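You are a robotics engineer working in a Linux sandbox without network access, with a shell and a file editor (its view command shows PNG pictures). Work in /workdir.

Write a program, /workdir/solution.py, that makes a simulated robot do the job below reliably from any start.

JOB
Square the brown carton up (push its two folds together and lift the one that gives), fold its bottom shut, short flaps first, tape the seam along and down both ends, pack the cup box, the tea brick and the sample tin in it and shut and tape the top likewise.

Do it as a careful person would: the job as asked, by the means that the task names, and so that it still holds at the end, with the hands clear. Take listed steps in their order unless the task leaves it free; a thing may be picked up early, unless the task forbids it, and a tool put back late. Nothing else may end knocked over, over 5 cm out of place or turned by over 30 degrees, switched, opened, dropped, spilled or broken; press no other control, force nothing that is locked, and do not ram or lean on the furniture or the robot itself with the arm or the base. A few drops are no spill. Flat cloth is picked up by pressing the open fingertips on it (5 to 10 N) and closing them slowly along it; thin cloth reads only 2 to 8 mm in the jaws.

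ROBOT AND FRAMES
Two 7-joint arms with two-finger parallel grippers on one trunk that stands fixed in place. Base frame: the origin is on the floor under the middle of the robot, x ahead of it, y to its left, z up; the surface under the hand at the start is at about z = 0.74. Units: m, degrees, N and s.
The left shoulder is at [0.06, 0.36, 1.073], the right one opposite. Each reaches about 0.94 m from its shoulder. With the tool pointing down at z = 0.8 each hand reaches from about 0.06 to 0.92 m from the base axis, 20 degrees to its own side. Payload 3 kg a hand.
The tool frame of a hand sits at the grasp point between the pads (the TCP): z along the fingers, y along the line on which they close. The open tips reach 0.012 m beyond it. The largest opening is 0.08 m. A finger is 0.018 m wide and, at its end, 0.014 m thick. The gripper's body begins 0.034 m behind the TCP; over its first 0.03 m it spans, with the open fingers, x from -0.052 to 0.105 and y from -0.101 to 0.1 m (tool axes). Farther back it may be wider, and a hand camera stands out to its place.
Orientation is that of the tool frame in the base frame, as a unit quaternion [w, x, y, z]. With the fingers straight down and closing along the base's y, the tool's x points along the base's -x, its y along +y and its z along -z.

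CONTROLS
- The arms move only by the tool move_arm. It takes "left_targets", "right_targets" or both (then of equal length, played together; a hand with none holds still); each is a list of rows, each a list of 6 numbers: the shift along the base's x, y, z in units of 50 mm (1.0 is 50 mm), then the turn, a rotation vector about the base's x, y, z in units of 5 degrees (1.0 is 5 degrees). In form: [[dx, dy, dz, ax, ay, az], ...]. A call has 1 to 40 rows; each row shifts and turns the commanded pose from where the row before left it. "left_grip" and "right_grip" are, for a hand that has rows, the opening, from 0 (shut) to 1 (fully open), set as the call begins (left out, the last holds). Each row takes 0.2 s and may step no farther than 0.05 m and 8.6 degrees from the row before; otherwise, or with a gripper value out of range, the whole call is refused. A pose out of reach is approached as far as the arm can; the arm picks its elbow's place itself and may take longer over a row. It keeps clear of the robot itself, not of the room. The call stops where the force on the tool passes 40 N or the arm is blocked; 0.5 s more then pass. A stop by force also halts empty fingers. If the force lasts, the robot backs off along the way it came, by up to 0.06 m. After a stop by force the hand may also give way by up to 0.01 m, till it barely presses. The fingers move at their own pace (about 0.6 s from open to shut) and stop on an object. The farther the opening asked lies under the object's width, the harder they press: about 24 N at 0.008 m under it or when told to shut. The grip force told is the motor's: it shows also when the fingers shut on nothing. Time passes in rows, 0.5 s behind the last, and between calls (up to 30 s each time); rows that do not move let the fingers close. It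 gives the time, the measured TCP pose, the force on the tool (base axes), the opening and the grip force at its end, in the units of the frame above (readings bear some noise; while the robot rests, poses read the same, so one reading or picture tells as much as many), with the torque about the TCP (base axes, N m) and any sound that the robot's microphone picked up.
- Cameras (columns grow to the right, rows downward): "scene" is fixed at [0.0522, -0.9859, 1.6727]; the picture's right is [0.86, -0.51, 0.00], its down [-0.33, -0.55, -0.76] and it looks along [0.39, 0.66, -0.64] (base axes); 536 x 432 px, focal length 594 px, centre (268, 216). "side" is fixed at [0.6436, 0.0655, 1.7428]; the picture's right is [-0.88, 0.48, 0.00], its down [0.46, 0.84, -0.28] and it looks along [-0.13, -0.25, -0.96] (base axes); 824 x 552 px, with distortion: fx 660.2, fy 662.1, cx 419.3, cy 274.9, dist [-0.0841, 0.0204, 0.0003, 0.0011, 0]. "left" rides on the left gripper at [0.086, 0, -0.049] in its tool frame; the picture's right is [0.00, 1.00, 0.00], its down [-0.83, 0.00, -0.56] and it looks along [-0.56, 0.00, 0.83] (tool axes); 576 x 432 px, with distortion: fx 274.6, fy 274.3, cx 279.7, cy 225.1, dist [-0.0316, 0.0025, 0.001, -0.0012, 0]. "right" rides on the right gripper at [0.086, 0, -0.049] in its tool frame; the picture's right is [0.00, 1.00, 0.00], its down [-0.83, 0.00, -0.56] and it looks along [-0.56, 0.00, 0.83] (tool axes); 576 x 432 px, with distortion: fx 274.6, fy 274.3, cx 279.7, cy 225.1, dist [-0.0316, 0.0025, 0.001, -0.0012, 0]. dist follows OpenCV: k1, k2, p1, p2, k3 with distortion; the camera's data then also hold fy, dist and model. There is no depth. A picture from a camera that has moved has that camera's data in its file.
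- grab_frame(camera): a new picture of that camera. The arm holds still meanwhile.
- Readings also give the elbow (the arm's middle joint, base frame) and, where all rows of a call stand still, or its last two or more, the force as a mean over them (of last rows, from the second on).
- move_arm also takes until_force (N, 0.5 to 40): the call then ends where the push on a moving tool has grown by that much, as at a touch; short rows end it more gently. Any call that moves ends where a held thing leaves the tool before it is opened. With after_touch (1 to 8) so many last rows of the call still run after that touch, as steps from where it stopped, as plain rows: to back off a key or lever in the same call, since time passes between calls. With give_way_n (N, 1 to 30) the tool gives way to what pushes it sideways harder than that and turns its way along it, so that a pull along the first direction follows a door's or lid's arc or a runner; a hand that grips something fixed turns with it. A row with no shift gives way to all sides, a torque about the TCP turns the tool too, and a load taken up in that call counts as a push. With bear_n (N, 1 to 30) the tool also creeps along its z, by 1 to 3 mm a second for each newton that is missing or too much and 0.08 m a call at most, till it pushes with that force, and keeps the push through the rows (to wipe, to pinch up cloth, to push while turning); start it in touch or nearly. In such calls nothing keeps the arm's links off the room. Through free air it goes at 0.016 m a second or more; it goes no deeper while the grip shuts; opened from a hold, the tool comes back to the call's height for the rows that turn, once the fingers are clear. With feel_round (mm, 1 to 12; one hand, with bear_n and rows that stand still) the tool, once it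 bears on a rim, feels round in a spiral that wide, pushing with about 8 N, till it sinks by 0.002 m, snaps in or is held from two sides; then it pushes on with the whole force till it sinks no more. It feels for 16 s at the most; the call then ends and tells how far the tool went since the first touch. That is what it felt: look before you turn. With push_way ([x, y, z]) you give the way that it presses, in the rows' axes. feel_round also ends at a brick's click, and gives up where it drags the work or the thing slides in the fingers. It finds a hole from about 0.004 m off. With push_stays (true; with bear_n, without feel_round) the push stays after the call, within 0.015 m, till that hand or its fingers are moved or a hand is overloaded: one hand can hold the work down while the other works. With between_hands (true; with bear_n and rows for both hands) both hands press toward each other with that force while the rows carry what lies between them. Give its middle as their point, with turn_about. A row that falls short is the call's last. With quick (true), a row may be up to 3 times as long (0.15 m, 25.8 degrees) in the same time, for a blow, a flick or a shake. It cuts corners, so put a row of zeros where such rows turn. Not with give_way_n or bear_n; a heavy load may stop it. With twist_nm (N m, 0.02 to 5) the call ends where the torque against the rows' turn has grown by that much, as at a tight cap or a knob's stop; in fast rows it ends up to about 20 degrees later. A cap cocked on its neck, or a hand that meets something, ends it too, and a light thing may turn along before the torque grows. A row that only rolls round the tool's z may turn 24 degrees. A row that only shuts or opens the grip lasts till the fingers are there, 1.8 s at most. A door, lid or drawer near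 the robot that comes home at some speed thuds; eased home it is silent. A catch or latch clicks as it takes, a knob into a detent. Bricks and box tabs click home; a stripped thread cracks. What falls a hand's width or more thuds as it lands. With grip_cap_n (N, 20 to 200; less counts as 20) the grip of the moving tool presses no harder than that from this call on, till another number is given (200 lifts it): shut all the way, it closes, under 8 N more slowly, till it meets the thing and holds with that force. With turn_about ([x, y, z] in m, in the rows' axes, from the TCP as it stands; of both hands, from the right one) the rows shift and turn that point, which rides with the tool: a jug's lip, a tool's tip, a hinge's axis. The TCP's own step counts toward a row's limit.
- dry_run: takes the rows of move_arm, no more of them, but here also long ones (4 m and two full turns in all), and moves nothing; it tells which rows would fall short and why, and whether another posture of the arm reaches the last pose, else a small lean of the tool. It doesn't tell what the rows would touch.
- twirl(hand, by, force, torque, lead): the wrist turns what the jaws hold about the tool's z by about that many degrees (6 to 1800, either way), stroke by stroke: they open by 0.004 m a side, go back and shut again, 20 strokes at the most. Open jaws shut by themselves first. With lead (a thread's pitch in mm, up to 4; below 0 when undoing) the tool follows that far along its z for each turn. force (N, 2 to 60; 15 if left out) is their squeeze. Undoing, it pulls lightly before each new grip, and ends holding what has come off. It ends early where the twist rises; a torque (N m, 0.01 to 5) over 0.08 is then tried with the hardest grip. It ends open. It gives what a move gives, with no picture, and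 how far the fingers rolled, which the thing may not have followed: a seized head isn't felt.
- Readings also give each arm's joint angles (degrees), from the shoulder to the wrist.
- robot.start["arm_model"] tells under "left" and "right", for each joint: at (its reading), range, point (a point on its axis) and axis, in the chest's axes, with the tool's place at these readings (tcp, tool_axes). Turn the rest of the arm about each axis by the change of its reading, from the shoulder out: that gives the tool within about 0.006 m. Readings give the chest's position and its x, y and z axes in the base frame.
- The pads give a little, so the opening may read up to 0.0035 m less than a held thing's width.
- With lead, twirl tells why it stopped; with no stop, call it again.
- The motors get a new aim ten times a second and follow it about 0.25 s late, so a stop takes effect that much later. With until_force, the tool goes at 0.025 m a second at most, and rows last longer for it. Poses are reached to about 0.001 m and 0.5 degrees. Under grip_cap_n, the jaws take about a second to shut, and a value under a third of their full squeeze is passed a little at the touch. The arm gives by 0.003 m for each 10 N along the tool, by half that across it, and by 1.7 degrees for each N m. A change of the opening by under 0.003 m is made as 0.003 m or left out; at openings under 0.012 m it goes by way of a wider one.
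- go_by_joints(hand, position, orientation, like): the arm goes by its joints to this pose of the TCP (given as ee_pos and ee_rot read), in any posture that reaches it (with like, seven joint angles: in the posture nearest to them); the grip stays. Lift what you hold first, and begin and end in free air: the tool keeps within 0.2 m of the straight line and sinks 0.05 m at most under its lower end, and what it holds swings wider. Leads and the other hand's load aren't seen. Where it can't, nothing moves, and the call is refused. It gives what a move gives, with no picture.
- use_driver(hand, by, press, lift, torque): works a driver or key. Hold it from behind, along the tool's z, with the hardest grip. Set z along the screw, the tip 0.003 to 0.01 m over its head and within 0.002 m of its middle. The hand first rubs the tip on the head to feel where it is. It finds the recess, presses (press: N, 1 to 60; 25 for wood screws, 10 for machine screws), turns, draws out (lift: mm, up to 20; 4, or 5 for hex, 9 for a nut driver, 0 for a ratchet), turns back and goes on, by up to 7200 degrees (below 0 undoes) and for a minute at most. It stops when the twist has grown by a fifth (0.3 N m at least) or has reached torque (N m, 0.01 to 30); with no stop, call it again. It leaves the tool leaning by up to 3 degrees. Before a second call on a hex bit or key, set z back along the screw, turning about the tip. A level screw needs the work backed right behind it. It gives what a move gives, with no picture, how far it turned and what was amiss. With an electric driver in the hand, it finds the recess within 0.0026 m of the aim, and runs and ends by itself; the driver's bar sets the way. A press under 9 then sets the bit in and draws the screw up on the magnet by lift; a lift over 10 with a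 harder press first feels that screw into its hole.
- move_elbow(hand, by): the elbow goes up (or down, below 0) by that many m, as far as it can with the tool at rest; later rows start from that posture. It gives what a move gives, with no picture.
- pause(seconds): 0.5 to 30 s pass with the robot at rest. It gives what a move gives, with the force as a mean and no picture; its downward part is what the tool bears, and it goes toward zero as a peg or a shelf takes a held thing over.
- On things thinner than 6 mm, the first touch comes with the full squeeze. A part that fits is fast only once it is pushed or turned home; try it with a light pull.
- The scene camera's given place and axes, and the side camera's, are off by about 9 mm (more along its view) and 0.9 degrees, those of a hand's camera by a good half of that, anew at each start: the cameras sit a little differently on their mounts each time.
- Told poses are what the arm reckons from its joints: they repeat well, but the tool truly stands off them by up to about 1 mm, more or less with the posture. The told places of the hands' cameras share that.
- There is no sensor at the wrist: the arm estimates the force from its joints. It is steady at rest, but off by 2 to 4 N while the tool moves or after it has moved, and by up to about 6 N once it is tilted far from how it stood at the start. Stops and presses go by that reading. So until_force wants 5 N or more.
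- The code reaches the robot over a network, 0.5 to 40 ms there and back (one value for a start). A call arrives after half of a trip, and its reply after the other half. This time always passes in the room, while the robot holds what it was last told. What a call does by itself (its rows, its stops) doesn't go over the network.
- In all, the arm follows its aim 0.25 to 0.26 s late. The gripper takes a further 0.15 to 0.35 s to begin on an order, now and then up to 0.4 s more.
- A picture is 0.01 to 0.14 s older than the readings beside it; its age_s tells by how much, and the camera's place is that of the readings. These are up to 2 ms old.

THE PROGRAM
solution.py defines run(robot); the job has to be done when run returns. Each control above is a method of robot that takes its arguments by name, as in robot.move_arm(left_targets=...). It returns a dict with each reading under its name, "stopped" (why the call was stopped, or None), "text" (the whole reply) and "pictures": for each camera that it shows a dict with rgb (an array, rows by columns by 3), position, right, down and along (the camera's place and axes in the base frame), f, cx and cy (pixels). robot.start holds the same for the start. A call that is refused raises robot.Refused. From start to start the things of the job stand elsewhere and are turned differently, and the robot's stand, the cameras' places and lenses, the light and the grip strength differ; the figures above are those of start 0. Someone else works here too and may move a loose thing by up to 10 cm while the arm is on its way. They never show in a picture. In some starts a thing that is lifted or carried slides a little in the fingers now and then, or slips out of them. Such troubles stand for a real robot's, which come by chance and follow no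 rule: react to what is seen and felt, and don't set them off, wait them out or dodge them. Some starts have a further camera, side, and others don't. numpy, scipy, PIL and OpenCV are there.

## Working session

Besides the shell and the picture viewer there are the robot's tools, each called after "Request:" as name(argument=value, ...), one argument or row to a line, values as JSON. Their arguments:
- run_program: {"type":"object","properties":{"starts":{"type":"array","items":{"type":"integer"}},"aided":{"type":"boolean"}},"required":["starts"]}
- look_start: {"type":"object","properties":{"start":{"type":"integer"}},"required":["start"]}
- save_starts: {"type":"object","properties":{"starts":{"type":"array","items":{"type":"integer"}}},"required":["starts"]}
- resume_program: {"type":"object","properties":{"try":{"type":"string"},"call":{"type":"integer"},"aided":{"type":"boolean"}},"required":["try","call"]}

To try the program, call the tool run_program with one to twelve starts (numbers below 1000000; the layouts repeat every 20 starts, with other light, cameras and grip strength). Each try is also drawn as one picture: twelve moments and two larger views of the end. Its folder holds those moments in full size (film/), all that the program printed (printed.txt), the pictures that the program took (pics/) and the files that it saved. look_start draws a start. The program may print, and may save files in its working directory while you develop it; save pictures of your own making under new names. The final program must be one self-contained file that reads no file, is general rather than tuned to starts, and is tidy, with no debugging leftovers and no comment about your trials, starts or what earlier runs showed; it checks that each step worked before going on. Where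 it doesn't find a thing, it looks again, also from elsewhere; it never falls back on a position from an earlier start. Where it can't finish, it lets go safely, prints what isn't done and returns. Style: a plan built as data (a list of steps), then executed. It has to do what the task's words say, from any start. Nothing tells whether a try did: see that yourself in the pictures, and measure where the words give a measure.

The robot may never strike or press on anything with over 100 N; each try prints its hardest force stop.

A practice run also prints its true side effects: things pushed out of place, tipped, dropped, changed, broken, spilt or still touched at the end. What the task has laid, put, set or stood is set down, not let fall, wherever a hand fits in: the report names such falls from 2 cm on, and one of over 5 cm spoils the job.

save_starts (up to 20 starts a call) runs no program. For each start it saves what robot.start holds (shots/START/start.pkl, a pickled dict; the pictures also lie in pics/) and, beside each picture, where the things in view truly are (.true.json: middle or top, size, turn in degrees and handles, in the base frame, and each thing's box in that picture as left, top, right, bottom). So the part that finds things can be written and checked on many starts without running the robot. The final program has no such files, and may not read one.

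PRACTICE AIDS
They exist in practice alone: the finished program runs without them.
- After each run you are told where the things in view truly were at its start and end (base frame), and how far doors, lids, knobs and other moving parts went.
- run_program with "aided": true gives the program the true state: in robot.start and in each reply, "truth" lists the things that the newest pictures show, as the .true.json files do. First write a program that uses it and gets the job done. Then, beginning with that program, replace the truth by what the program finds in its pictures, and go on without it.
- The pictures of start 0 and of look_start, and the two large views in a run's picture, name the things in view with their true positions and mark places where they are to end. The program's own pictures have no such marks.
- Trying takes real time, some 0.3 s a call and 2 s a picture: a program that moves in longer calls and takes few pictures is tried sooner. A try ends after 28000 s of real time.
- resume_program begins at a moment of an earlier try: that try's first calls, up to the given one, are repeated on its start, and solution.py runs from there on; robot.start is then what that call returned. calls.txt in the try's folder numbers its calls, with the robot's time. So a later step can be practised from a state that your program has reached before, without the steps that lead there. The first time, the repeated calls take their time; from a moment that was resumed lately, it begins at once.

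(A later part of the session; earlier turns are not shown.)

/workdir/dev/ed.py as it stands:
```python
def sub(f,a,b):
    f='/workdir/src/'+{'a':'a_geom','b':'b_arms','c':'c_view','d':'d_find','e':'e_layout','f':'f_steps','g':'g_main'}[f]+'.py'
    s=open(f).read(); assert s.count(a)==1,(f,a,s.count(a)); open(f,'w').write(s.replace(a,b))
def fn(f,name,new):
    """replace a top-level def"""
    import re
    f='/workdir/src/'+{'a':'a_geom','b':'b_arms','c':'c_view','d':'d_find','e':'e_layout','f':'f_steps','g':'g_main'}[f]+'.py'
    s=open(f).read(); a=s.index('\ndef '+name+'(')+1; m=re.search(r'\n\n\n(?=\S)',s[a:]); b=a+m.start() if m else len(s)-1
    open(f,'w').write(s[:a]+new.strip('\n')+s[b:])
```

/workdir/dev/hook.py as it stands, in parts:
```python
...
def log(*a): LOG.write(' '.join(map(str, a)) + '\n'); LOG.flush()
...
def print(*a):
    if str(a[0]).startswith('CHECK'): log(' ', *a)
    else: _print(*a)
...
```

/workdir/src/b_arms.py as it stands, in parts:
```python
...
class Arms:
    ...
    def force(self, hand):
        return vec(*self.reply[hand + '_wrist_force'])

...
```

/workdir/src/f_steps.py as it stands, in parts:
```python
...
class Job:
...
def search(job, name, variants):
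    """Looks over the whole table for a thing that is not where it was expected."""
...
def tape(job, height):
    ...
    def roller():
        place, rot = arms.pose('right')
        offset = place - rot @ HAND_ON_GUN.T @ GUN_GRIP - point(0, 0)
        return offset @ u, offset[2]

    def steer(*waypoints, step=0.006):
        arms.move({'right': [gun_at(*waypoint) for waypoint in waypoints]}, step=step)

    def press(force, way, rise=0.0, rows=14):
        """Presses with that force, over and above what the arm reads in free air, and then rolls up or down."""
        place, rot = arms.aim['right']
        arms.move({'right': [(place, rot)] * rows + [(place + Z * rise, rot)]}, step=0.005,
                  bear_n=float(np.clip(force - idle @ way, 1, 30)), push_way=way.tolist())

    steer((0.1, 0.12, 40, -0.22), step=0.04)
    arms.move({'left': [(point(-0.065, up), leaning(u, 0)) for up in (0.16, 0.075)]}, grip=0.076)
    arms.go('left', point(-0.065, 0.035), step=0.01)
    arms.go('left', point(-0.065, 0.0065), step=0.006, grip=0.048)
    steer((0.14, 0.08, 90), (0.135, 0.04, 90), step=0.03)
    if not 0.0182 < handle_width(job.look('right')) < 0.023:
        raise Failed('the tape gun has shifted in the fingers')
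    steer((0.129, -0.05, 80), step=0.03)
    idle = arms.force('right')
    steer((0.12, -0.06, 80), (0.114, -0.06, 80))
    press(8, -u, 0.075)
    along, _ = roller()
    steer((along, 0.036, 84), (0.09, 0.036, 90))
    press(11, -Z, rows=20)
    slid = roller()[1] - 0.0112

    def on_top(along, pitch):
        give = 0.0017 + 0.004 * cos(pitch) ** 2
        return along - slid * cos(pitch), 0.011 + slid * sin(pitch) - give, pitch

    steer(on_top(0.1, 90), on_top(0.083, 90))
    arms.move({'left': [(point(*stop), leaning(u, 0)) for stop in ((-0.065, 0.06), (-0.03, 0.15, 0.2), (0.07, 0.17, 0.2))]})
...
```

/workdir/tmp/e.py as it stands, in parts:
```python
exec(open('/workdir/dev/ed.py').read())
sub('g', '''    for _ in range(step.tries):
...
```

```bash
cd /workdir && cat dv.py dev/hook.py dev/x_press.py lg.sh; ls
```

```text
#!/usr/bin/env python3
# dv.py [STOP] [RUN INDEX] : build dev solution; with RUN INDEX resume state
import sys,glob,zlib,base64,pickle,os,py_compile
a=sys.argv[1:]; stop=int(a[0]) if a else 99; st=''
if len(a)>2:
    d=sorted(glob.glob('/workdir/runs/'+a[1]+'*'))[-1]; raw=open(f'{d}/state_{a[2]}.pkl','rb').read(); st=base64.b64encode(zlib.compress(raw)).decode(); print(os.path.basename(d),'call',pickle.loads(raw)['n'])
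s=''.join(open(f).read() for f in sorted(glob.glob('/workdir/src/*.py')))+open('/workdir/dev/hook.py').read()+f'STOP={stop}\nSTATE={st!r}\n'
if os.environ.get('X'): s+=open(os.environ['X']).read()
open('/workdir/solution.py','w').write(s); py_compile.compile('/workdir/solution.py',doraise=True)


# ================================================================= DEV HOOK
import pickle, base64, time, traceback
np.set_printoptions(precision=3, suppress=True, linewidth=200)
LOG = open('log.txt', 'w')
def log(*a): LOG.write(' '.join(map(str, a)) + '\n'); LOG.flush()
class Proxy:
    def __init__(s, r, n=0):
        s._r = r; s.start = r.start; s.Refused = r.Refused; s.n = n; s.truth = {}; s.last = r.start; s.fresh = {}; s.job = None
    def __getattr__(s, k):
        f = getattr(s._r, k)
        def call(**kw):
            o = f(**kw); s.n += 1; s.last = o
            for t in o.get('truth') or []:
                b = s.truth.get(t['name'])
                if b and 'centre' in t and 'now' not in t and t['name'] in GOODS and np.linalg.norm(np.subtract(t['centre'], b['centre'])) > 0.006 and not (s.job and s.job.arms.load):
                    log('  MOVED', t['name'], np.array(b['centre']), np.array(t['centre']), t['yaw'], t['tilt'])
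            for t in o.get('truth') or []: s.truth[t['name']] = t; s.fresh[t['name']] = t
            if k == 'grab_frame':
                log(f'   .{s.n} pic {kw["camera"]}')
            else:
                hs = [h for h in HANDS if h + '_targets' in kw or kw.get('hand') == h] or HANDS
                log(f'   .{s.n} {o["clock"]:.0f}s {k[:4]}', *[f"{h[0]}{np.array(o[h+'_ee_pos'])} F{np.round(o[h+'_wrist_force']).astype(int)} g{o[h+'_grip_width']*1000:.0f} q{np.round(o[h+'_joint angles']).astype(int)}" for h in hs], (o.get('stopped') or '')[:70].replace('stopped in ', ''), o.get('heard') or '', changed(o), gun_note(s, o) if 'right' in hs else '')
            return o
        return call
def gun_note(P, o):
    t = [t for t in o.get('truth') or [] if t['name'] == 'red tape gun']
    if not t or not 0.012 < o['right_grip_width'] < 0.03: return ''
    w, *xyz = o['right_ee_rot']; R = Rotation.from_quat([*xyz, w]).as_matrix() @ HAND_ON_GUN.T
    d = (vec(*t[0]['centre']) - o['right_ee_pos']) @ R + GUN_GRIP - vec(-0.1415, 0.0505, 0)
    return 'GUN%s tilt%d/%d G%.0f' % (np.round(d * 1000).astype(int), t[0]['tilt'], np.degrees(np.arccos(R[2, 2])), o['right_grip_force'])
def angles(o):
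    T = {t['name']: t for t in o.get('truth') or []} if 'clock' in o else o
    return ' '.join(''.join(w[0] for w in k.split()[2:]) + '=%d' % t['now'] for k, t in sorted(T.items()) if 'now' in t and 'carton' in k and abs(t['now']) > 1.5 and 'back wall' not in k and 'left wall' not in k)
def true_carton(T, flat):
    g = lambda n: vec(*T['brown carton' + n]['centre'])
    if flat and 'brown carton' in T: return g('') + heading(T['brown carton']['yaw']) * 0.07, T['brown carton']['yaw']
    for a, b in ((' left wall', ' right wall'), ('', ' back wall')):
        if 'brown carton' + a in T and 'brown carton' + b in T and 'centre' in T['brown carton' + a]:
            d = g(b) - g(a)
            if np.hypot(*d[:2]) > 0.1: return (g(a) + g(b)) / 2, yaw_of(d)
    return None
_see = see_carton
def see_carton(job, *variants):
    P = job.arms.robot; P.fresh = {}; t0 = time.process_time()
    try:
        return _see(job, *variants)
    finally:
        c = job.carton; tc = true_carton(P.fresh, not variants[0].joints)
        log('  SEE carton %.3f %.3f %.1f' % (c.x, c.y, c.yaw), 'q%.2f' % c.quality, np.round(c.joints), 'err', None if tc is None else (np.round((c.place - tc[0])[:2] * 1000, 1), round(wrap(c.yaw - tc[1], 90), 1)), angles(P.fresh), 'cpu %.1f' % (time.process_time() - t0))
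_locate = locate
def locate(views, variants, *a):
    f = _locate(views, variants, *a)
    log('    locate', variants[0].colours[0], None if f is None else '%.4f %.4f %.1f q%.2f %s' % (f.x, f.y, f.yaw, f.quality, np.round(f.joints)))
    return f
_thing = see_thing
def see_thing(job, name, *a):
    c = _thing(job, name, *a); t = job.arms.robot.truth.get('red tape gun' if 'gun' in name else name)
    if t:
        p = vec(*t['centre']) - ('gun' in name) * turn(Z, t['yaw']) @ vec(-0.1415, 0.0505, 0)
        log('  SEE', name, 'q%.2f' % c.quality, 'err', np.round((c.place - p)[:2] * 1000, 1), round(wrap(c.yaw - t['yaw'], c.period), 1), 'tilt', t['tilt'])
    return c
_hw = handle_width
def handle_width(view):
    w = _hw(view); log('  CHECK handle %.1f' % (w * 1000)); return w
_tc = tape_contrast
def tape_contrast(*a):
    c = _tc(*a); log('  CHECK tape top %d tail' % (100 * c[:16].min()), ' '.join('%d' % v for v in c[18:] * 100)); return c
_as = area_shown
def area_shown(job, views, colour, *a):
    c = _as(job, views, colour, *a); log('  CHECK', colour, '%.1f' % (c * 1e4)); return c
def dump(job, index):
    th = lambda t: None if t is None else (t.x, t.y, t.yaw, t.size, t.joints)
    L = job.layout
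    S = {k: v for k, v in vars(job).items() if k not in ('arms', 'things', 'layout', 'gun_rest', 'table')}
    pickle.dump(dict(index=index, n=job.arms.robot.n, rest=S, things={k: th(t) for k, t in job.things.items()}, gun=th(job.gun_rest), aim=job.arms.aim,
                     table=job.table and vars(job.table), layout=L and (L.work, L.taping, th(L.flat), L.needed)), open(f'state_{index}.pkl', 'wb'))
def restore(job, S):
    mv = lambda t, v: None if v is None else replace(t.moved(v[:2], v[2]), quality=1)
    S['rest'].pop('held', 0)
    vars(job).update(S['rest']); job.table = Table.__new__(Table); job.table.__init__(~S['table']['taken'] & (GRID[..., 0] >= S['table']['edge'])); job.arms.aim = S['aim']
    for k, v in S['things'].items():
        job.things[k] = mv(good(k, v[3]) if k in GOODS else gun() if 'gun' in k else flat_carton() if S['index'] < 4 else box(*OUTER, LOW), v)
    if S['index'] >= 4:
        ch = ALL[S['index'] - 1].raw
        shape = ch.keywords['shape'] if getattr(ch, 'func', 0) is carton_is else lying_tube(87) if S['index'] == 4 else box(*OUTER, HIGH + .002) if S['index'] in (10, 11) else box(*OUTER, LOW + .002) if S['index'] == 23 else box(*OUTER, LOW, long=-56) if S['index'] == 20 else box(*OUTER, LOW, short=0, long=-56)
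        job.things['carton'] = mv(shape, S['things']['carton'])
    job.gun_rest = mv(gun(), S['gun'] or S['things']['tape gun']); w, t, f, n = S['layout']; job.layout = Layout(w, t, mv(flat_carton(), f), n)
def wrap_step(index, step):
    action = step.action; step.raw = step.check
    def act(job, **kw):
        if job.arms.robot.at != index: dump(job, index)
        job.arms.robot.at = index
        log(f'STEP {index} {step.text} call {job.arms.robot.n} t={job.arms.reply["clock"]:.0f}')
        try: action(job, **kw)
        except Failed as e:
            log('  FAILED', e); raise
        except Exception:
            log('  FAILED Error', traceback.format_exc()); raise
        if index == 0: log('  layout', job.layout.work, job.layout.taping, 'edge', job.table.edge, {k: (round(t.x, 3), round(t.y, 3), round(t.yaw)) for k, t in job.things.items()})
    step.action = act
    check = step.check
    def chk(job):
        try: r = check(job)
        except Failed as e:
            log('  FAILED check', e); raise
        if not r: log('  FAILED check')
        return r
    if check: step.check = chk
_print = print
def print(*a):
    if str(a[0]).startswith('CHECK'): log(' ', *a)
    else: _print(*a)
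_run, _Job, ALL = run, Job, list(PLAN)
def run(robot):
    global Job
    S = pickle.loads(zlib.decompress(base64.b64decode(STATE))) if STATE else None
    P = Proxy(robot, S['n'] if S else 0); P.at = -1
    for i, s in enumerate(PLAN): wrap_step(i, s)
    del PLAN[STOP:]
    jobs = []
    def Job(arms):
        job = _Job(arms); jobs.append(job); P.job = job
        if S: restore(job, S)
        return job
    if S: del PLAN[:S['index']]
    try: _run(P)
    except Exception: log(traceback.format_exc()); print(traceback.format_exc()[-600:])
    if P.at == STOP - 1: dump(jobs[0], STOP)
    log('END call', P.n, P.last.get('clock'), angles(P.truth))
import zlib
_was = {}
def changed(o):
    out = []
    for w in angles(o).split():
        k, v = w.split('=')
        if abs(int(v) - _was.get(k, 0)) > 1: out.append(w); _was[k] = int(v)
    return ' '.join(out)
import inspect
def gun_pose(P):
    t=P.truth.get('red tape gun'); return t and {k:v for k,v in t.items() if k in('centre','yaw','tilt','axes','quat','rot')}
_mv=Arms.move; _n=[0]
def move(self,paths,**o):
    if 'bear_n' in o and _n[0]==0:
        _n[0]=1; P=self.robot; rows=paths['right']; job=P.job
        log('  CHECK bear',o, 'carton',job.carton.place,job.carton.yaw)
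        for k in range(1):
            _mv(self,{'right':rows[:14]},push_stays=True,**o)
            P.grab_frame(camera='scene'); P.grab_frame(camera='left');P.grab_frame(camera='right')
            self.wait(1); log('  CHECK',P.truth.get('red tape gun'),P.truth.get('brown carton'),self.reply['right_torque'],self.reply['right_grip_force'])
        raise SystemError
    return _mv(self,paths,**o)
Arms.move=move
#!/bin/bash
# lg.sh RUN [STEP [q]] : overview, or the details of one step
f=$(ls -d /workdir/runs/$1* | tail -1)/log.txt
if [ -z "$2" ]; then grep -E "^STEP|SEE|FAILED|MOVED (cup box|tea brick|sample tin)|^END|Error|CHECK" $f | sed 's/np.float64//g; s/array//g; s/ cpu.*//; s/[][()]//g; s/^STEP \([0-9]*\) .* call/S\1/; s/ tilt 0//' | tr -s ' ' | cut -c1-110 | awk '/^S[0-9]/{printf "\n%s",$0;next}{printf " |%s",$0}END{print ""}'
else awk -v s="$2" '/^STEP/{c=($2==s)} c' $f | sed "s/np.float64//g; s/array//g; s/move //; $([ -z "$3" ] && echo 's/ q\[[^]]*\]//g')" | grep -v " pic " | grep -vE "MOVED (celadon|leaflet|low|small|bamboo|caddy|red)" | tr -s ' ' | cut -c1-170; fi
__pycache__
dev
dv.py
final_083.py
lg.sh
mk.sh
pics
runs
shots
solution.py
src
src_bak_081
start0
tile.py
tmp
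```

```bash
cd /workdir && ls runs | tail -40 | tr '\n' ' '; ./lg.sh 085_start40 9 | head -70; ./lg.sh 085_start42 9 | head -40
```

```text
080_start88 080_start89 080_start90 080_start91 080_start92 080_start93 080_start94 080_start95 081_start84 081_start86 081_start90 081_start91 081_start93 081_start95 082_start84 082_start88 082_start90 082_start91 082_start92 082_start95 083_start100 083_start101 083_start102 083_start103 083_start104 083_start105 083_start106 083_start107 083_start108 083_start109 084_start107 085_start40 085_start41 085_start42 085_start43 085_start44 085_start45 085_start46 085_start47 086_start40 STEP 9 tape the bottom call 155 t=290
 .156 294s r[ 0.412 -0.568 1. ] F[ 0 -2 1] g80 
 .157 296s r[ 0.411 -0.568 0.828] F[ 0 -2 -1] g80 
 locate red 0.6005 -0.5856 5.2 q0.87 []
 SEE tape gun q0.87 err [1.1 0.3] 0.2 tilt 0
 .159 298s r[ 0.411 -0.568 0.829] F[ 0 -2 0] g48 
 .160 301s r[ 0.411 -0.568 0.769] F[-1 -1 2] g48 
 .161 302s r[ 0.411 -0.568 0.769] F[ 0 -1 1] g22 GUN[-1 1 0] tilt0/0 G20
 .162 303s paus l[0.515 0.161 1.173] F[ 1 -1 0] g80 r[ 0.411 -0.568 0.769] F[ 0 -2 1] g22 GUN[-1 1 0] tilt0/0 G20
 .163 307s r[ 0.444 -0.584 0.872] F[-3 -1 -5] g22 GUN[-1 0 -1] tilt69/67 G20
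 .164 308s r[ 0.458 -0.597 0.929] F[-3 -1 -6] g22 GUN[ 0 1 -2] tilt90/88 G20
 .165 312s r[ 0.568 -0.237 1.19 ] F[-3 -1 -3] g22 GUN[-1 1 -1] tilt92/90 G20
 .166 314s l[ 0.429 -0.063 0.999] F[ 0 -1 0] g76 
 .167 316s l[ 0.43 -0.063 0.961] F[ 0 -1 4] g76 bbf=55 fbf=52 
 .168 317s l[ 0.43 -0.063 0.936] F[ 1 -1 9] g47 bbf=90 fbf=89 
 .169 320s r[0.637 0.045 1.151] F[-4 -1 -3] g22 GUN[-1 1 -2] tilt93/90 G20
 CHECK handle 21.6
 .171 322s r[0.602 0.027 1.065] F[-3 0 -4] g22 GUN[-1 0 -1] tilt93/90 G20
 .172 323s r[0.589 0.021 1.055] F[-2 1 -4] g22 GUN[-1 1 -2] tilt93/90 G20
 .173 329s r[0.565 0.008 1.129] F[-4 0 -4] g22 rip GUN[ 1 1 -1] tilt92/90 G20
 .174 332s r[0.597 0.024 1.148] F[-3 -1 -4] g22 GUN[ 1 1 -2] tilt92/90 G20
 .175 336s r[0.597 0.025 1.124] F[-2 -1 2] g22 GUN[ 1 1 -2] tilt92/90 G20
 .176 338s r[0.592 0.021 1.123] F[-2 1 7] g22 GUN[ 1 0 -1] tilt92/90 G20
 .177 341s l[0.458 0.178 1.095] F[ 0 -1 0] g48 
 .178 349s r[ 0.396 -0.08 1.081] F[-3 -2 0] g22 rip, rip, rip, rip GUN[0 2 0] tilt91/89 G20
 .179 355s r[ 0.256 -0.151 1.029] F[-3 -1 -1] g22 rip, rip, rip, rip GUN[ 0 3 -1] tilt90/89 G20
 .180 357s l[ 0.548 -0.001 0.985] F[0 0 1] g68 
 .181 359s l[ 0.549 -0.002 0.935] F[-1 -2 14] g68 
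 .182 361s r[ 0.233 -0.163 1.013] F[-4 -1 -4] g22 GUN[ 0 0 -1] tilt90/90 G20
 .183 367s r[ 0.246 -0.156 0.957] F[-8 -2 -4] g24 GUN[ 2 -3 -2] tilt90/89 G20
 .184 370s r[ 0.252 -0.155 0.997] F[-3 -2 -5] g24 snap GUN[ 3 -3 -1] tilt90/90 G20
 .185 372s r[ 0.258 -0.151 1.131] F[-4 -2 -5] g24 GUN[ 2 -3 -1] tilt90/90 G20
 .186 374s r[ 0.405 -0.357 1.191] F[-4 -1 -4] g24 GUN[ 3 -3 -2] tilt90/90 G20
 .187 376s l[ 0.549 -0.001 1.095] F[ 0 -1 1] g68 
 .188 380s r[ 0.444 -0.586 0.913] F[-4 0 -3] g22 GUN[ 2 -1 -5] tilt70/67 G20
 .189 383s r[ 0.413 -0.57 0.8 ] F[-1 -2 0] g22 GUN[ 2 0 -9] tilt9/0 G20
 .190 387s r[ 0.413 -0.569 0.771] F[-2 -2 0] g22 row 12 (right hand): the force on the tool changed by as mu GUN[ 3 1 -2] tilt0/0 G20
 .191 388s r[ 0.413 -0.569 0.771] F[-2 -1 1] g48 
 .192 390s r[ 0.412 -0.569 0.97 ] F[0 0 1] g48 
 .193 393s l[0.513 0.16 1.175] F[ 1 -2 1] g80 r[ 0.513 -0.226 1.173] F[-1 -1 0] g80 
 locate card 0.4870 -0.0324 27.4 q0.89 [ 2. 79. 77.]
 SEE carton 0.487 -0.032 27.4 q0.89 [ 2. 79. 77.] err (([-0.5, -0.9]), (0.2)) bbf=90 fbf=90 lbf=90 rbf=90 rw=87 cpu 1.7
 .196 396s l[0.56 0.145 1.103] F[ 0 -1 1] g80 r[ 0.413 -0.209 1.102] F[-1 0 0] g80 
 CHECK tape top 69 tail 6 0 0 0 0 0 0 0 0 0 0 1
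 FAILED check
STEP 9 tape the bottom call 197 t=396
 .198 398s r[ 0.41 -0.57 1. ] F[-1 -1 0] g80 
 .199 400s r[ 0.411 -0.569 0.829] F[ 0 -1 1] g80 
 locate red 0.6059 -0.5832 6.1 q0.88 []
 SEE tape gun q0.88 err [ 0.9 -0.8] 0.1 tilt 0
 .201 402s r[ 0.416 -0.569 0.829] F[-1 -1 -1] g48 
 .202 405s r[ 0.416 -0.569 0.768] F[ 0 -1 1] g48 
 .203 407s r[ 0.416 -0.569 0.768] F[ 0 -1 1] g22 GUN[-1 1 0] tilt0/0 G20
 .204 408s paus l[0.56 0.145 1.103] F[ 0 -1 0] g80 r[ 0.416 -0.569 0.768] F[-1 -1 2] g22 GUN[-1 1 0] tilt0/0 G21
 .205 412s r[ 0.449 -0.586 0.872] F[-3 -1 -4] g22 GUN[-1 0 -2] tilt69/67 G20
 .206 414s r[ 0.464 -0.597 0.929] F[-4 -1 -6] g22 GUN[ 0 0 -2] tilt90/88 G21
 .207 418s r[ 0.569 -0.238 1.19 ] F[-4 -1 -4] g22 GUN[-1 0 -1] tilt92/89 G19
 .208 421s l[ 0.428 -0.061 1. ] F[ 0 -2 1] g76 
 .209 422s l[ 0.427 -0.062 0.961] F[0 0 0] g76 
 .210 424s l[ 0.428 -0.062 0.936] F[ 1 -3 6] g48 
 .211 428s r[0.637 0.046 1.15 ] F[-4 -1 -4] g22 GUN[-1 1 -2] tilt94/90 G19
 CHECK handle 22.4
 .213 429s r[0.602 0.027 1.064] F[-4 0 -5] g22 GUN[ 0 1 -2] tilt94/90 G20
 .214 430s r[0.59 0.021 1.054] F[-1 0 -4] g22 GUN[-1 1 -2] tilt94/90 G20
 .215 436s r[0.566 0.009 1.129] F[-5 0 -4] g22 rip GUN[ 2 1 -2] tilt93/89 G20
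 .216 439s r[0.598 0.025 1.147] F[-4 -1 -4] g22 GUN[ 1 1 -2] tilt93/90 G20
 .217 444s r[0.598 0.025 1.124] F[-5 -1 1] g22 GUN[ 2 1 -2] tilt93/90 G21
 .218 445s r[0.591 0.022 1.124] F[-3 -1 6] g22 GUN[ 2 1 -2] tilt93/89 G20
 .219 448s l[0.455 0.179 1.096] F[ 1 -1 -1] g48 
 .220 456s r[ 0.396 -0.081 1.083] F[-4 -1 0] g22 rip, rip, rip, rip GUN[ 1 2 -1] tilt92/90 G20
STEP 9 tape the bottom call 158 t=290
 .159 295s r[ 0.519 -0.571 1. ] F[2 0 0] g80 
 .160 297s r[ 0.518 -0.571 0.83 ] F[ 1 -2 -2] g80 
 locate red 0.7084 -0.5674 11.2 q0.90 []
 SEE tape gun q0.90 err [-0.2 0.1] 0.2 tilt 0
 .162 299s r[ 0.518 -0.571 0.83 ] F[ 1 -2 -2] g48 
 .163 302s r[ 0.517 -0.571 0.769] F[ 0 -2 0] g48 
 .164 304s r[ 0.517 -0.571 0.769] F[ 1 -3 0] g22 GUN[2 0 0] tilt0/0 G27
 .165 305s paus l[0.514 0.161 1.173] F[-1 -1 2] g80 r[ 0.517 -0.571 0.769] F[1 0 1] g22 GUN[2 0 0] tilt0/0 G27
 .166 309s r[ 0.551 -0.583 0.873] F[ 1 0 -4] g22 GUN[1 1 0] tilt67/67 G26
 .167 310s r[ 0.567 -0.594 0.93 ] F[ 2 1 -2] g22 GUN[ 1 1 -1] tilt88/88 G26
 .168 313s r[ 0.568 -0.24 1.191] F[ 1 -1 -4] g22 GUN[1 1 0] tilt90/89 G27
 .169 316s l[ 0.429 -0.064 0.999] F[ 0 -2 3] g76 
 .170 317s l[ 0.43 -0.065 0.96 ] F[0 0 7] g76 bbf=56 fbf=53 
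 .171 318s l[ 0.43 -0.065 0.936] F[ 0 2 13] g47 bbf=90 fbf=90 
 .172 321s r[0.636 0.043 1.152] F[ 1 1 -1] g22 GUN[2 0 1] tilt90/90 G27
 CHECK handle 19.8
 .174 323s r[0.602 0.024 1.065] F[-1 2 -2] g22 GUN[1 0 0] tilt90/90 G27
 .175 324s r[0.589 0.018 1.056] F[ 3 1 -1] g22 GUN[2 1 0] tilt90/90 G26
 .176 330s r[0.579 0.012 1.13 ] F[ 1 -2 -3] g22 rip, rip GUN[2 1 0] tilt90/90 G27
 .177 332s r[0.596 0.022 1.147] F[ 2 2 -2] g22 GUN[2 1 0] tilt90/90 G27
 .178 337s r[0.596 0.023 1.125] F[2 1 4] g22 GUN[2 1 0] tilt90/90 G27
 .179 339s r[0.591 0.019 1.124] F[ 2 1 10] g22 GUN[1 0 0] tilt90/89 G27
 .180 341s l[0.458 0.176 1.093] F[0 0 3] g48 
 .181 350s r[ 0.396 -0.083 1.082] F[1 2 5] g22 rip, rip, rip, rip GUN[1 2 0] tilt90/89 G27
 .182 356s r[ 0.257 -0.156 1.03 ] F[1 2 2] g22 rip, rip, rip, rip GUN[ 1 2 -1] tilt90/89 G27
 .183 358s l[ 0.549 -0.002 0.985] F[ 0 -1 2] g68 
 .184 359s l[ 0.55 -0.003 0.936] F[-2 -1 18] g68 
 .185 361s r[ 0.233 -0.168 1.013] F[ 0 1 -3] g22 GUN[ 2 1 -1] tilt90/89 G27
 .186 367s r[ 0.244 -0.161 0.958] F[-4 -2 -1] g23 rip, rip GUN[ 2 -1 -1] tilt90/90 G27
 .187 370s r[ 0.252 -0.157 0.997] F[ 1 2 -3] g23 GUN[ 2 -1 0] tilt90/90 G27
 .188 372s r[ 0.259 -0.153 1.13 ] F[ 1 0 -3] g23 snap GUN[ 2 -1 -1] tilt90/90 G27
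 .189 374s r[ 0.407 -0.359 1.19 ] F[ 0 1 -3] g22 GUN[ 2 -1 0] tilt90/90 G27
 .190 375s l[ 0.549 -0.002 1.094] F[ 1 -1 2] g68 
 .191 379s r[ 0.555 -0.584 0.91 ] F[ 1 1 -3] g22 GUN[ 1 -1 0] tilt67/67 G27
 .192 383s r[ 0.521 -0.57 0.798] F[-1 0 -6] g22 GUN[ 1 0 -3] tilt2/0 G27
 .193 386s r[ 0.521 -0.57 0.77 ] F[ 0 -1 -5] g22 row 12 (right hand): the force on the tool changed by as mu GUN[ 2 0 -1] tilt0/0 G27
 .194 388s r[ 0.522 -0.57 0.77 ] F[ 0 -1 -1] g48 
 .195 389s r[ 0.521 -0.571 0.969] F[ 0 -1 -2] g48 
 .196 392s l[0.514 0.159 1.173] F[ 2 -1 1] g80 r[ 0.513 -0.228 1.173] F[-1 -2 0] g80 
```

```bash
cd /workdir && tail -12 runs/086_start40/log.txt | cut -c1-600; for r in 080_start84 077_start78; do ./lg.sh $r | grep -E "^S(9|21|22) " | cut -c1-400; done; grep -h "G[0-9][0-9]$" runs/0{63,69,74,77,80}*/log.txt -m1 -H | sed 's/.*runs\///; s/\/log.*G/ G/' | tr '\n' ';'
```

```text
    press(8, -u, 0.075)
    ~~~~~^^^^^^^^^^^^^^
  File "solution.py", line 1543, in press
    arms.move({'right': [(place, rot)] * rows + [(place + Z * rise, rot)]}, step=0.005,
    ~~~~~~~~~^^^^^^^^^^^^^^^^^^^^^^^^^^^^^^^^^^^^^^^^^^^^^^^^^^^^^^^^^^^^^^^^^^^^^^^^^^
              bear_n=float(np.clip(force - idle @ way, 1, 30)), push_way=way.tolist())
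              ^^^^^^^^^^^^^^^^^^^^^^^^^^^^^^^^^^^^^^^^^^^^^^^^^^^^^^^^^^^^^^^^^^^^^^^^
  File "solution.py", line 1871, in move
    raise SystemError
SystemError

END call 177 326.7 bbf=90 fbf=90 lbf=90 rbf=90
S9 153 t=274 | SEE tape gun q0.87 err 1.7 -0.6 0.2 | CHECK handle 21.2 | SEE carton 0.486 -0.035 27.3 q0.89 2. 78. 77. err 0.9, -1. , -0.1 bbf=90 fbf=90 lbf=90 rbf=90 rw=87 | CHECK tape top 70 tail 31 21 20 21 20 17 5 0 0 0 0 0 | CHECK tape top 67 tail 71 66 60 60 57 52 53 48 33 7 1 0
S21 310 t=625 | SEE tape gun q0.92 err 2.4 0.6 0.4 | CHECK handle 21.8 | SEE carton 0.488 -0.035 27.1 q0.94 -3. 79. 78. err 1.5, -1.2, -0.1 btf=90 ftf=90 ltf=90 rtf=90 rw=87 | CHECK tape top 68 tail 0 0 0 0 0 0 0 3 22 32 33 32 | FAILED check
S21 352 t=730 | SEE tape gun q0.88 err 2.1 -2.1 -0.3 | CHECK handle 21.0 | SEE carton 0.489 -0.035 27.1 q0.93 -3. 78. 79. err 2.1, -0.9, 0.1 btf=90 ftf=90 ltf=90 rtf=90 rw=87 | CHECK tape top 68 tail 33 30 27 29 28 20 2 5 24 35 35 32 | CHECK tape top 64 tail 55 43 39 36 36 34 33 31 30 29 26 27
S22 395 t=834 |END call 395 None bbf=90 btf=90 fbf=90 ftf=90 lbf=89 ltf=90 rbf=89 rtf=90 rw=87
S9 140 t=251 | SEE tape gun q0.93 err 0.5 -1.3 0.2 | CHECK handle 21.0 | SEE carton 0.440 -0.033 27.6 q0.89 2. 79. 78. err -0.4, -0.5, 0.2 bbf=90 fbf=90 lbf=90 rbf=90 rw=87 | CHECK tape top 70 tail 39 20 14 14 9 14 9 3 3 0 0 -1 | CHECK tape top 68 tail 75 63 58 54 52 50 47 44 36 16 2 -1
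063_start40 G21;063_start43 G26;063_start45 G32;063_start47 G43;063_start49 G23;063_start50 G42;063_start52 G44;069_start44 G41;069_start53 G36;069_start54 G32;069_start56 G34;069_start57 G33;069_start58 G34;069_start59 G23;074_start60 G37;074_start61 G36;074_start62 G23;074_start63 G28;074_start64 G36;074_start65 G30;074_start66 G31;074_start67 G23;074_start68 G27;074_start69 G34;074_start71 G21;077_start72 G30;077_start73 G34;077_start74 G25;077_start75 G41;077_start76 G36;077_start77 G32;077_start78 G21;077_start79 G36;077_start80 G37;077_start81 G38;077_start82 G34;077_start83 G32;080_start84 G20;080_start85 G24;080_start86 G42;080_start87 G23;080_start88 G31;080_start89 G30;080_start90 G42;080_start91 G32;080_start92 G29;080_start93 G31;080_start94 G42;080_start95 G34;
```

```bash
cd /workdir && cat > dev/tails.py <<'E'
import glob,re,sys,numpy as np
rows=[]
for f in sorted(glob.glob('/workdir/runs/0[6-9]*/log.txt')+glob.glob('/workdir/runs/1*/log.txt')):
    name=f.split('/')[-2]
    if int(name[:3])<int(sys.argv[1]): continue
    L=open(f).read().split('\n'); G=None; step=None; k=0; out=[]
    for l in L:
        m=re.search(r' G(\d+)$',l)
        if m: G=int(m[1])
        if l.startswith('STEP'): step=l.split()[1]; k=0
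        if 'CHECK tape' in l:
            v=[int(x) for x in l.split('tail')[1].split()]
            n=0
            while n<len(v) and v[n]>=4: n+=1
            out.append(('F' if k==0 else 'N')+str(n)); k+=1
    if out: rows.append((G or 0,name,' '.join(out)))
for r in sorted(rows): print(r[0],r[1][:3],r[1][9:],r[2],end=' | ')
E
python3 dev/tails.py 63; sed -n '/CHECK bear/,$p' runs/086_start40/log.txt | head -9 | cut -c1-700
```

```text
  CHECK bear {'step': 0.005, 'bear_n': 2.9945596166908324, 'push_way': [-0.8893165967949773, -0.4572920190261358, -0.0]} carton [ 0.487 -0.033  0.74 ] 27.212504013491266
   .173 325s move r[0.582 0.017 1.054] F[ 0  1 -4] g22 q[  2  40  17  96  83 104  36]    GUN[-2  2 -2] tilt93/90 G20
   .174 pic scene
   .175 pic left
   .176 pic right
   .177 327s paus l[ 0.429 -0.063  0.936] F[-1 -2 11] g47 q[  36   13   13  124   -4   43 -100] r[0.579 0.016 1.054] F[ 0  2 -4] g23 q[  2  40  17  96  83 104  36]    GUN[-1  3 -2] tilt93/90 G20
  CHECK {'name': 'red tape gun', 'centre': [0.603, 0.03, 1.015], 'size': [0.307, 0.125, 0.058], 'yaw': 39.0, 'tilt': 93, 'foot_top_z': [0.85, 1.18], 'handles': [[0.57, 0.008, 1.101]]} {'name': 'brown carton', 'centre': [0.518, -0.098, 0.867], 'size': [0.2, 0.111, 0.004], 'yaw': 28.0, 'tilt': 90, 'foot_top_z': [0.811, 0.922]} [0.2, -0.15, -0.83] 19.7
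  FAILED Error Traceback (most recent call last):
  File "solution.py", line 1813, in actTraceback (most recent call last):
  File "/workdir/dev/tails.py", line 12, in <module>
    v=[int(x) for x in l.split('tail')[1].split()]
                       ~~~~~~~~~~~~~~~^^^
IndexError: list index out of range
```

```bash
cd /workdir && sed -i "s/if 'CHECK tape' in l:/if 'CHECK tape' in l and 'tail' in l:/" dev/tails.py && python3 dev/tails.py 63
```

```text
0 077 79 F10 N10 F0 F12 N12 | 0 080 86 F10 N10 | 20 080 84 F7 N10 F0 F6 N12 | 20 085 40 F1 F1 F1 F1 F1 F1 F0 | 21 074 71 F11 N10 | 21 077 78 F7 N10 F12 N12 | 22 074 67 F11 N10 F12 N12 | 23 074 62 F10 N10 F12 N12 | 23 080 87 F11 N10 F12 N12 | 24 080 85 F10 N11 F12 N12 | 25 077 74 F10 N11 F12 N12 | 26 085 43 F10 N10 F12 N12 | 27 074 68 F10 N10 | 27 085 42 F11 N10 F12 N12 | 28 074 63 F11 N11 F12 N12 | 29 080 92 F10 N10 F12 N12 | 29 084 107 F0 F11 N10 | 29 085 41 F11 N10 | 30 074 65 F10 N11 F12 N12 | 30 077 72 F10 N10 F12 N12 | 30 080 89 F11 N11 F12 N12 | 30 085 46 F10 N11 | 31 074 66 F10 N11 F12 N12 | 31 080 88 F10 N10 F12 N12 | 31 080 93 F10 N11 F12 N12 | 32 077 77 F10 N10 F12 N12 | 32 077 83 F11 N10 F12 N12 | 32 080 91 F10 N10 F12 N12 | 32 085 45 F10 N10 | 33 077 73 F10 N11 F12 N12 | 34 074 69 F11 N10 F12 N12 | 34 077 82 F11 N11 F12 N12 | 35 080 95 F10 N10 F12 N12 | 36 074 61 F11 N10 F12 N12 | 36 074 64 F10 N10 F12 N12 | 36 077 76 F10 N10 F12 N12 | 37 074 60 F9 N10 F0 F12 N12 | 37 077 80 F10 N10 F12 N12 | 38 077 81 F11 N10 F12 N12 | 41 077 75 F10 N10 F12 N12 | 41 085 44 F10 N10 F12 N12 | 42 080 90 F11 N10 F12 N12 | 42 080 94 F11 N10 F12 N12 | 42 085 47 F11 N10 | 
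```

```bash
cd /workdir && python3 - <<'E'
exec(open('/workdir/dev/ed.py').read())
sub('f',"""    steer((0.129, -0.05, 80), step=0.03)
    idle = arms.force('right')
    steer((0.12, -0.06, 80), (0.114, -0.06, 80))
    press(8, -u, 0.075)
    along, _ = roller()
    steer((along, 0.036, 84), (0.09, 0.036, 90))
""","""    steer((0.129, -0.05, 88), step=0.03)
    idle = arms.force('right')
    steer((0.12, -0.06, 88), (0.114, -0.06, 88))
    press(8, -u, 0.075)
    along, _ = roller()
    steer((along, 0.036, 88), (0.09, 0.036, 90))
""")
E
./dv.py 10 085_start40 9
```

```text
085_start40 call 155
```

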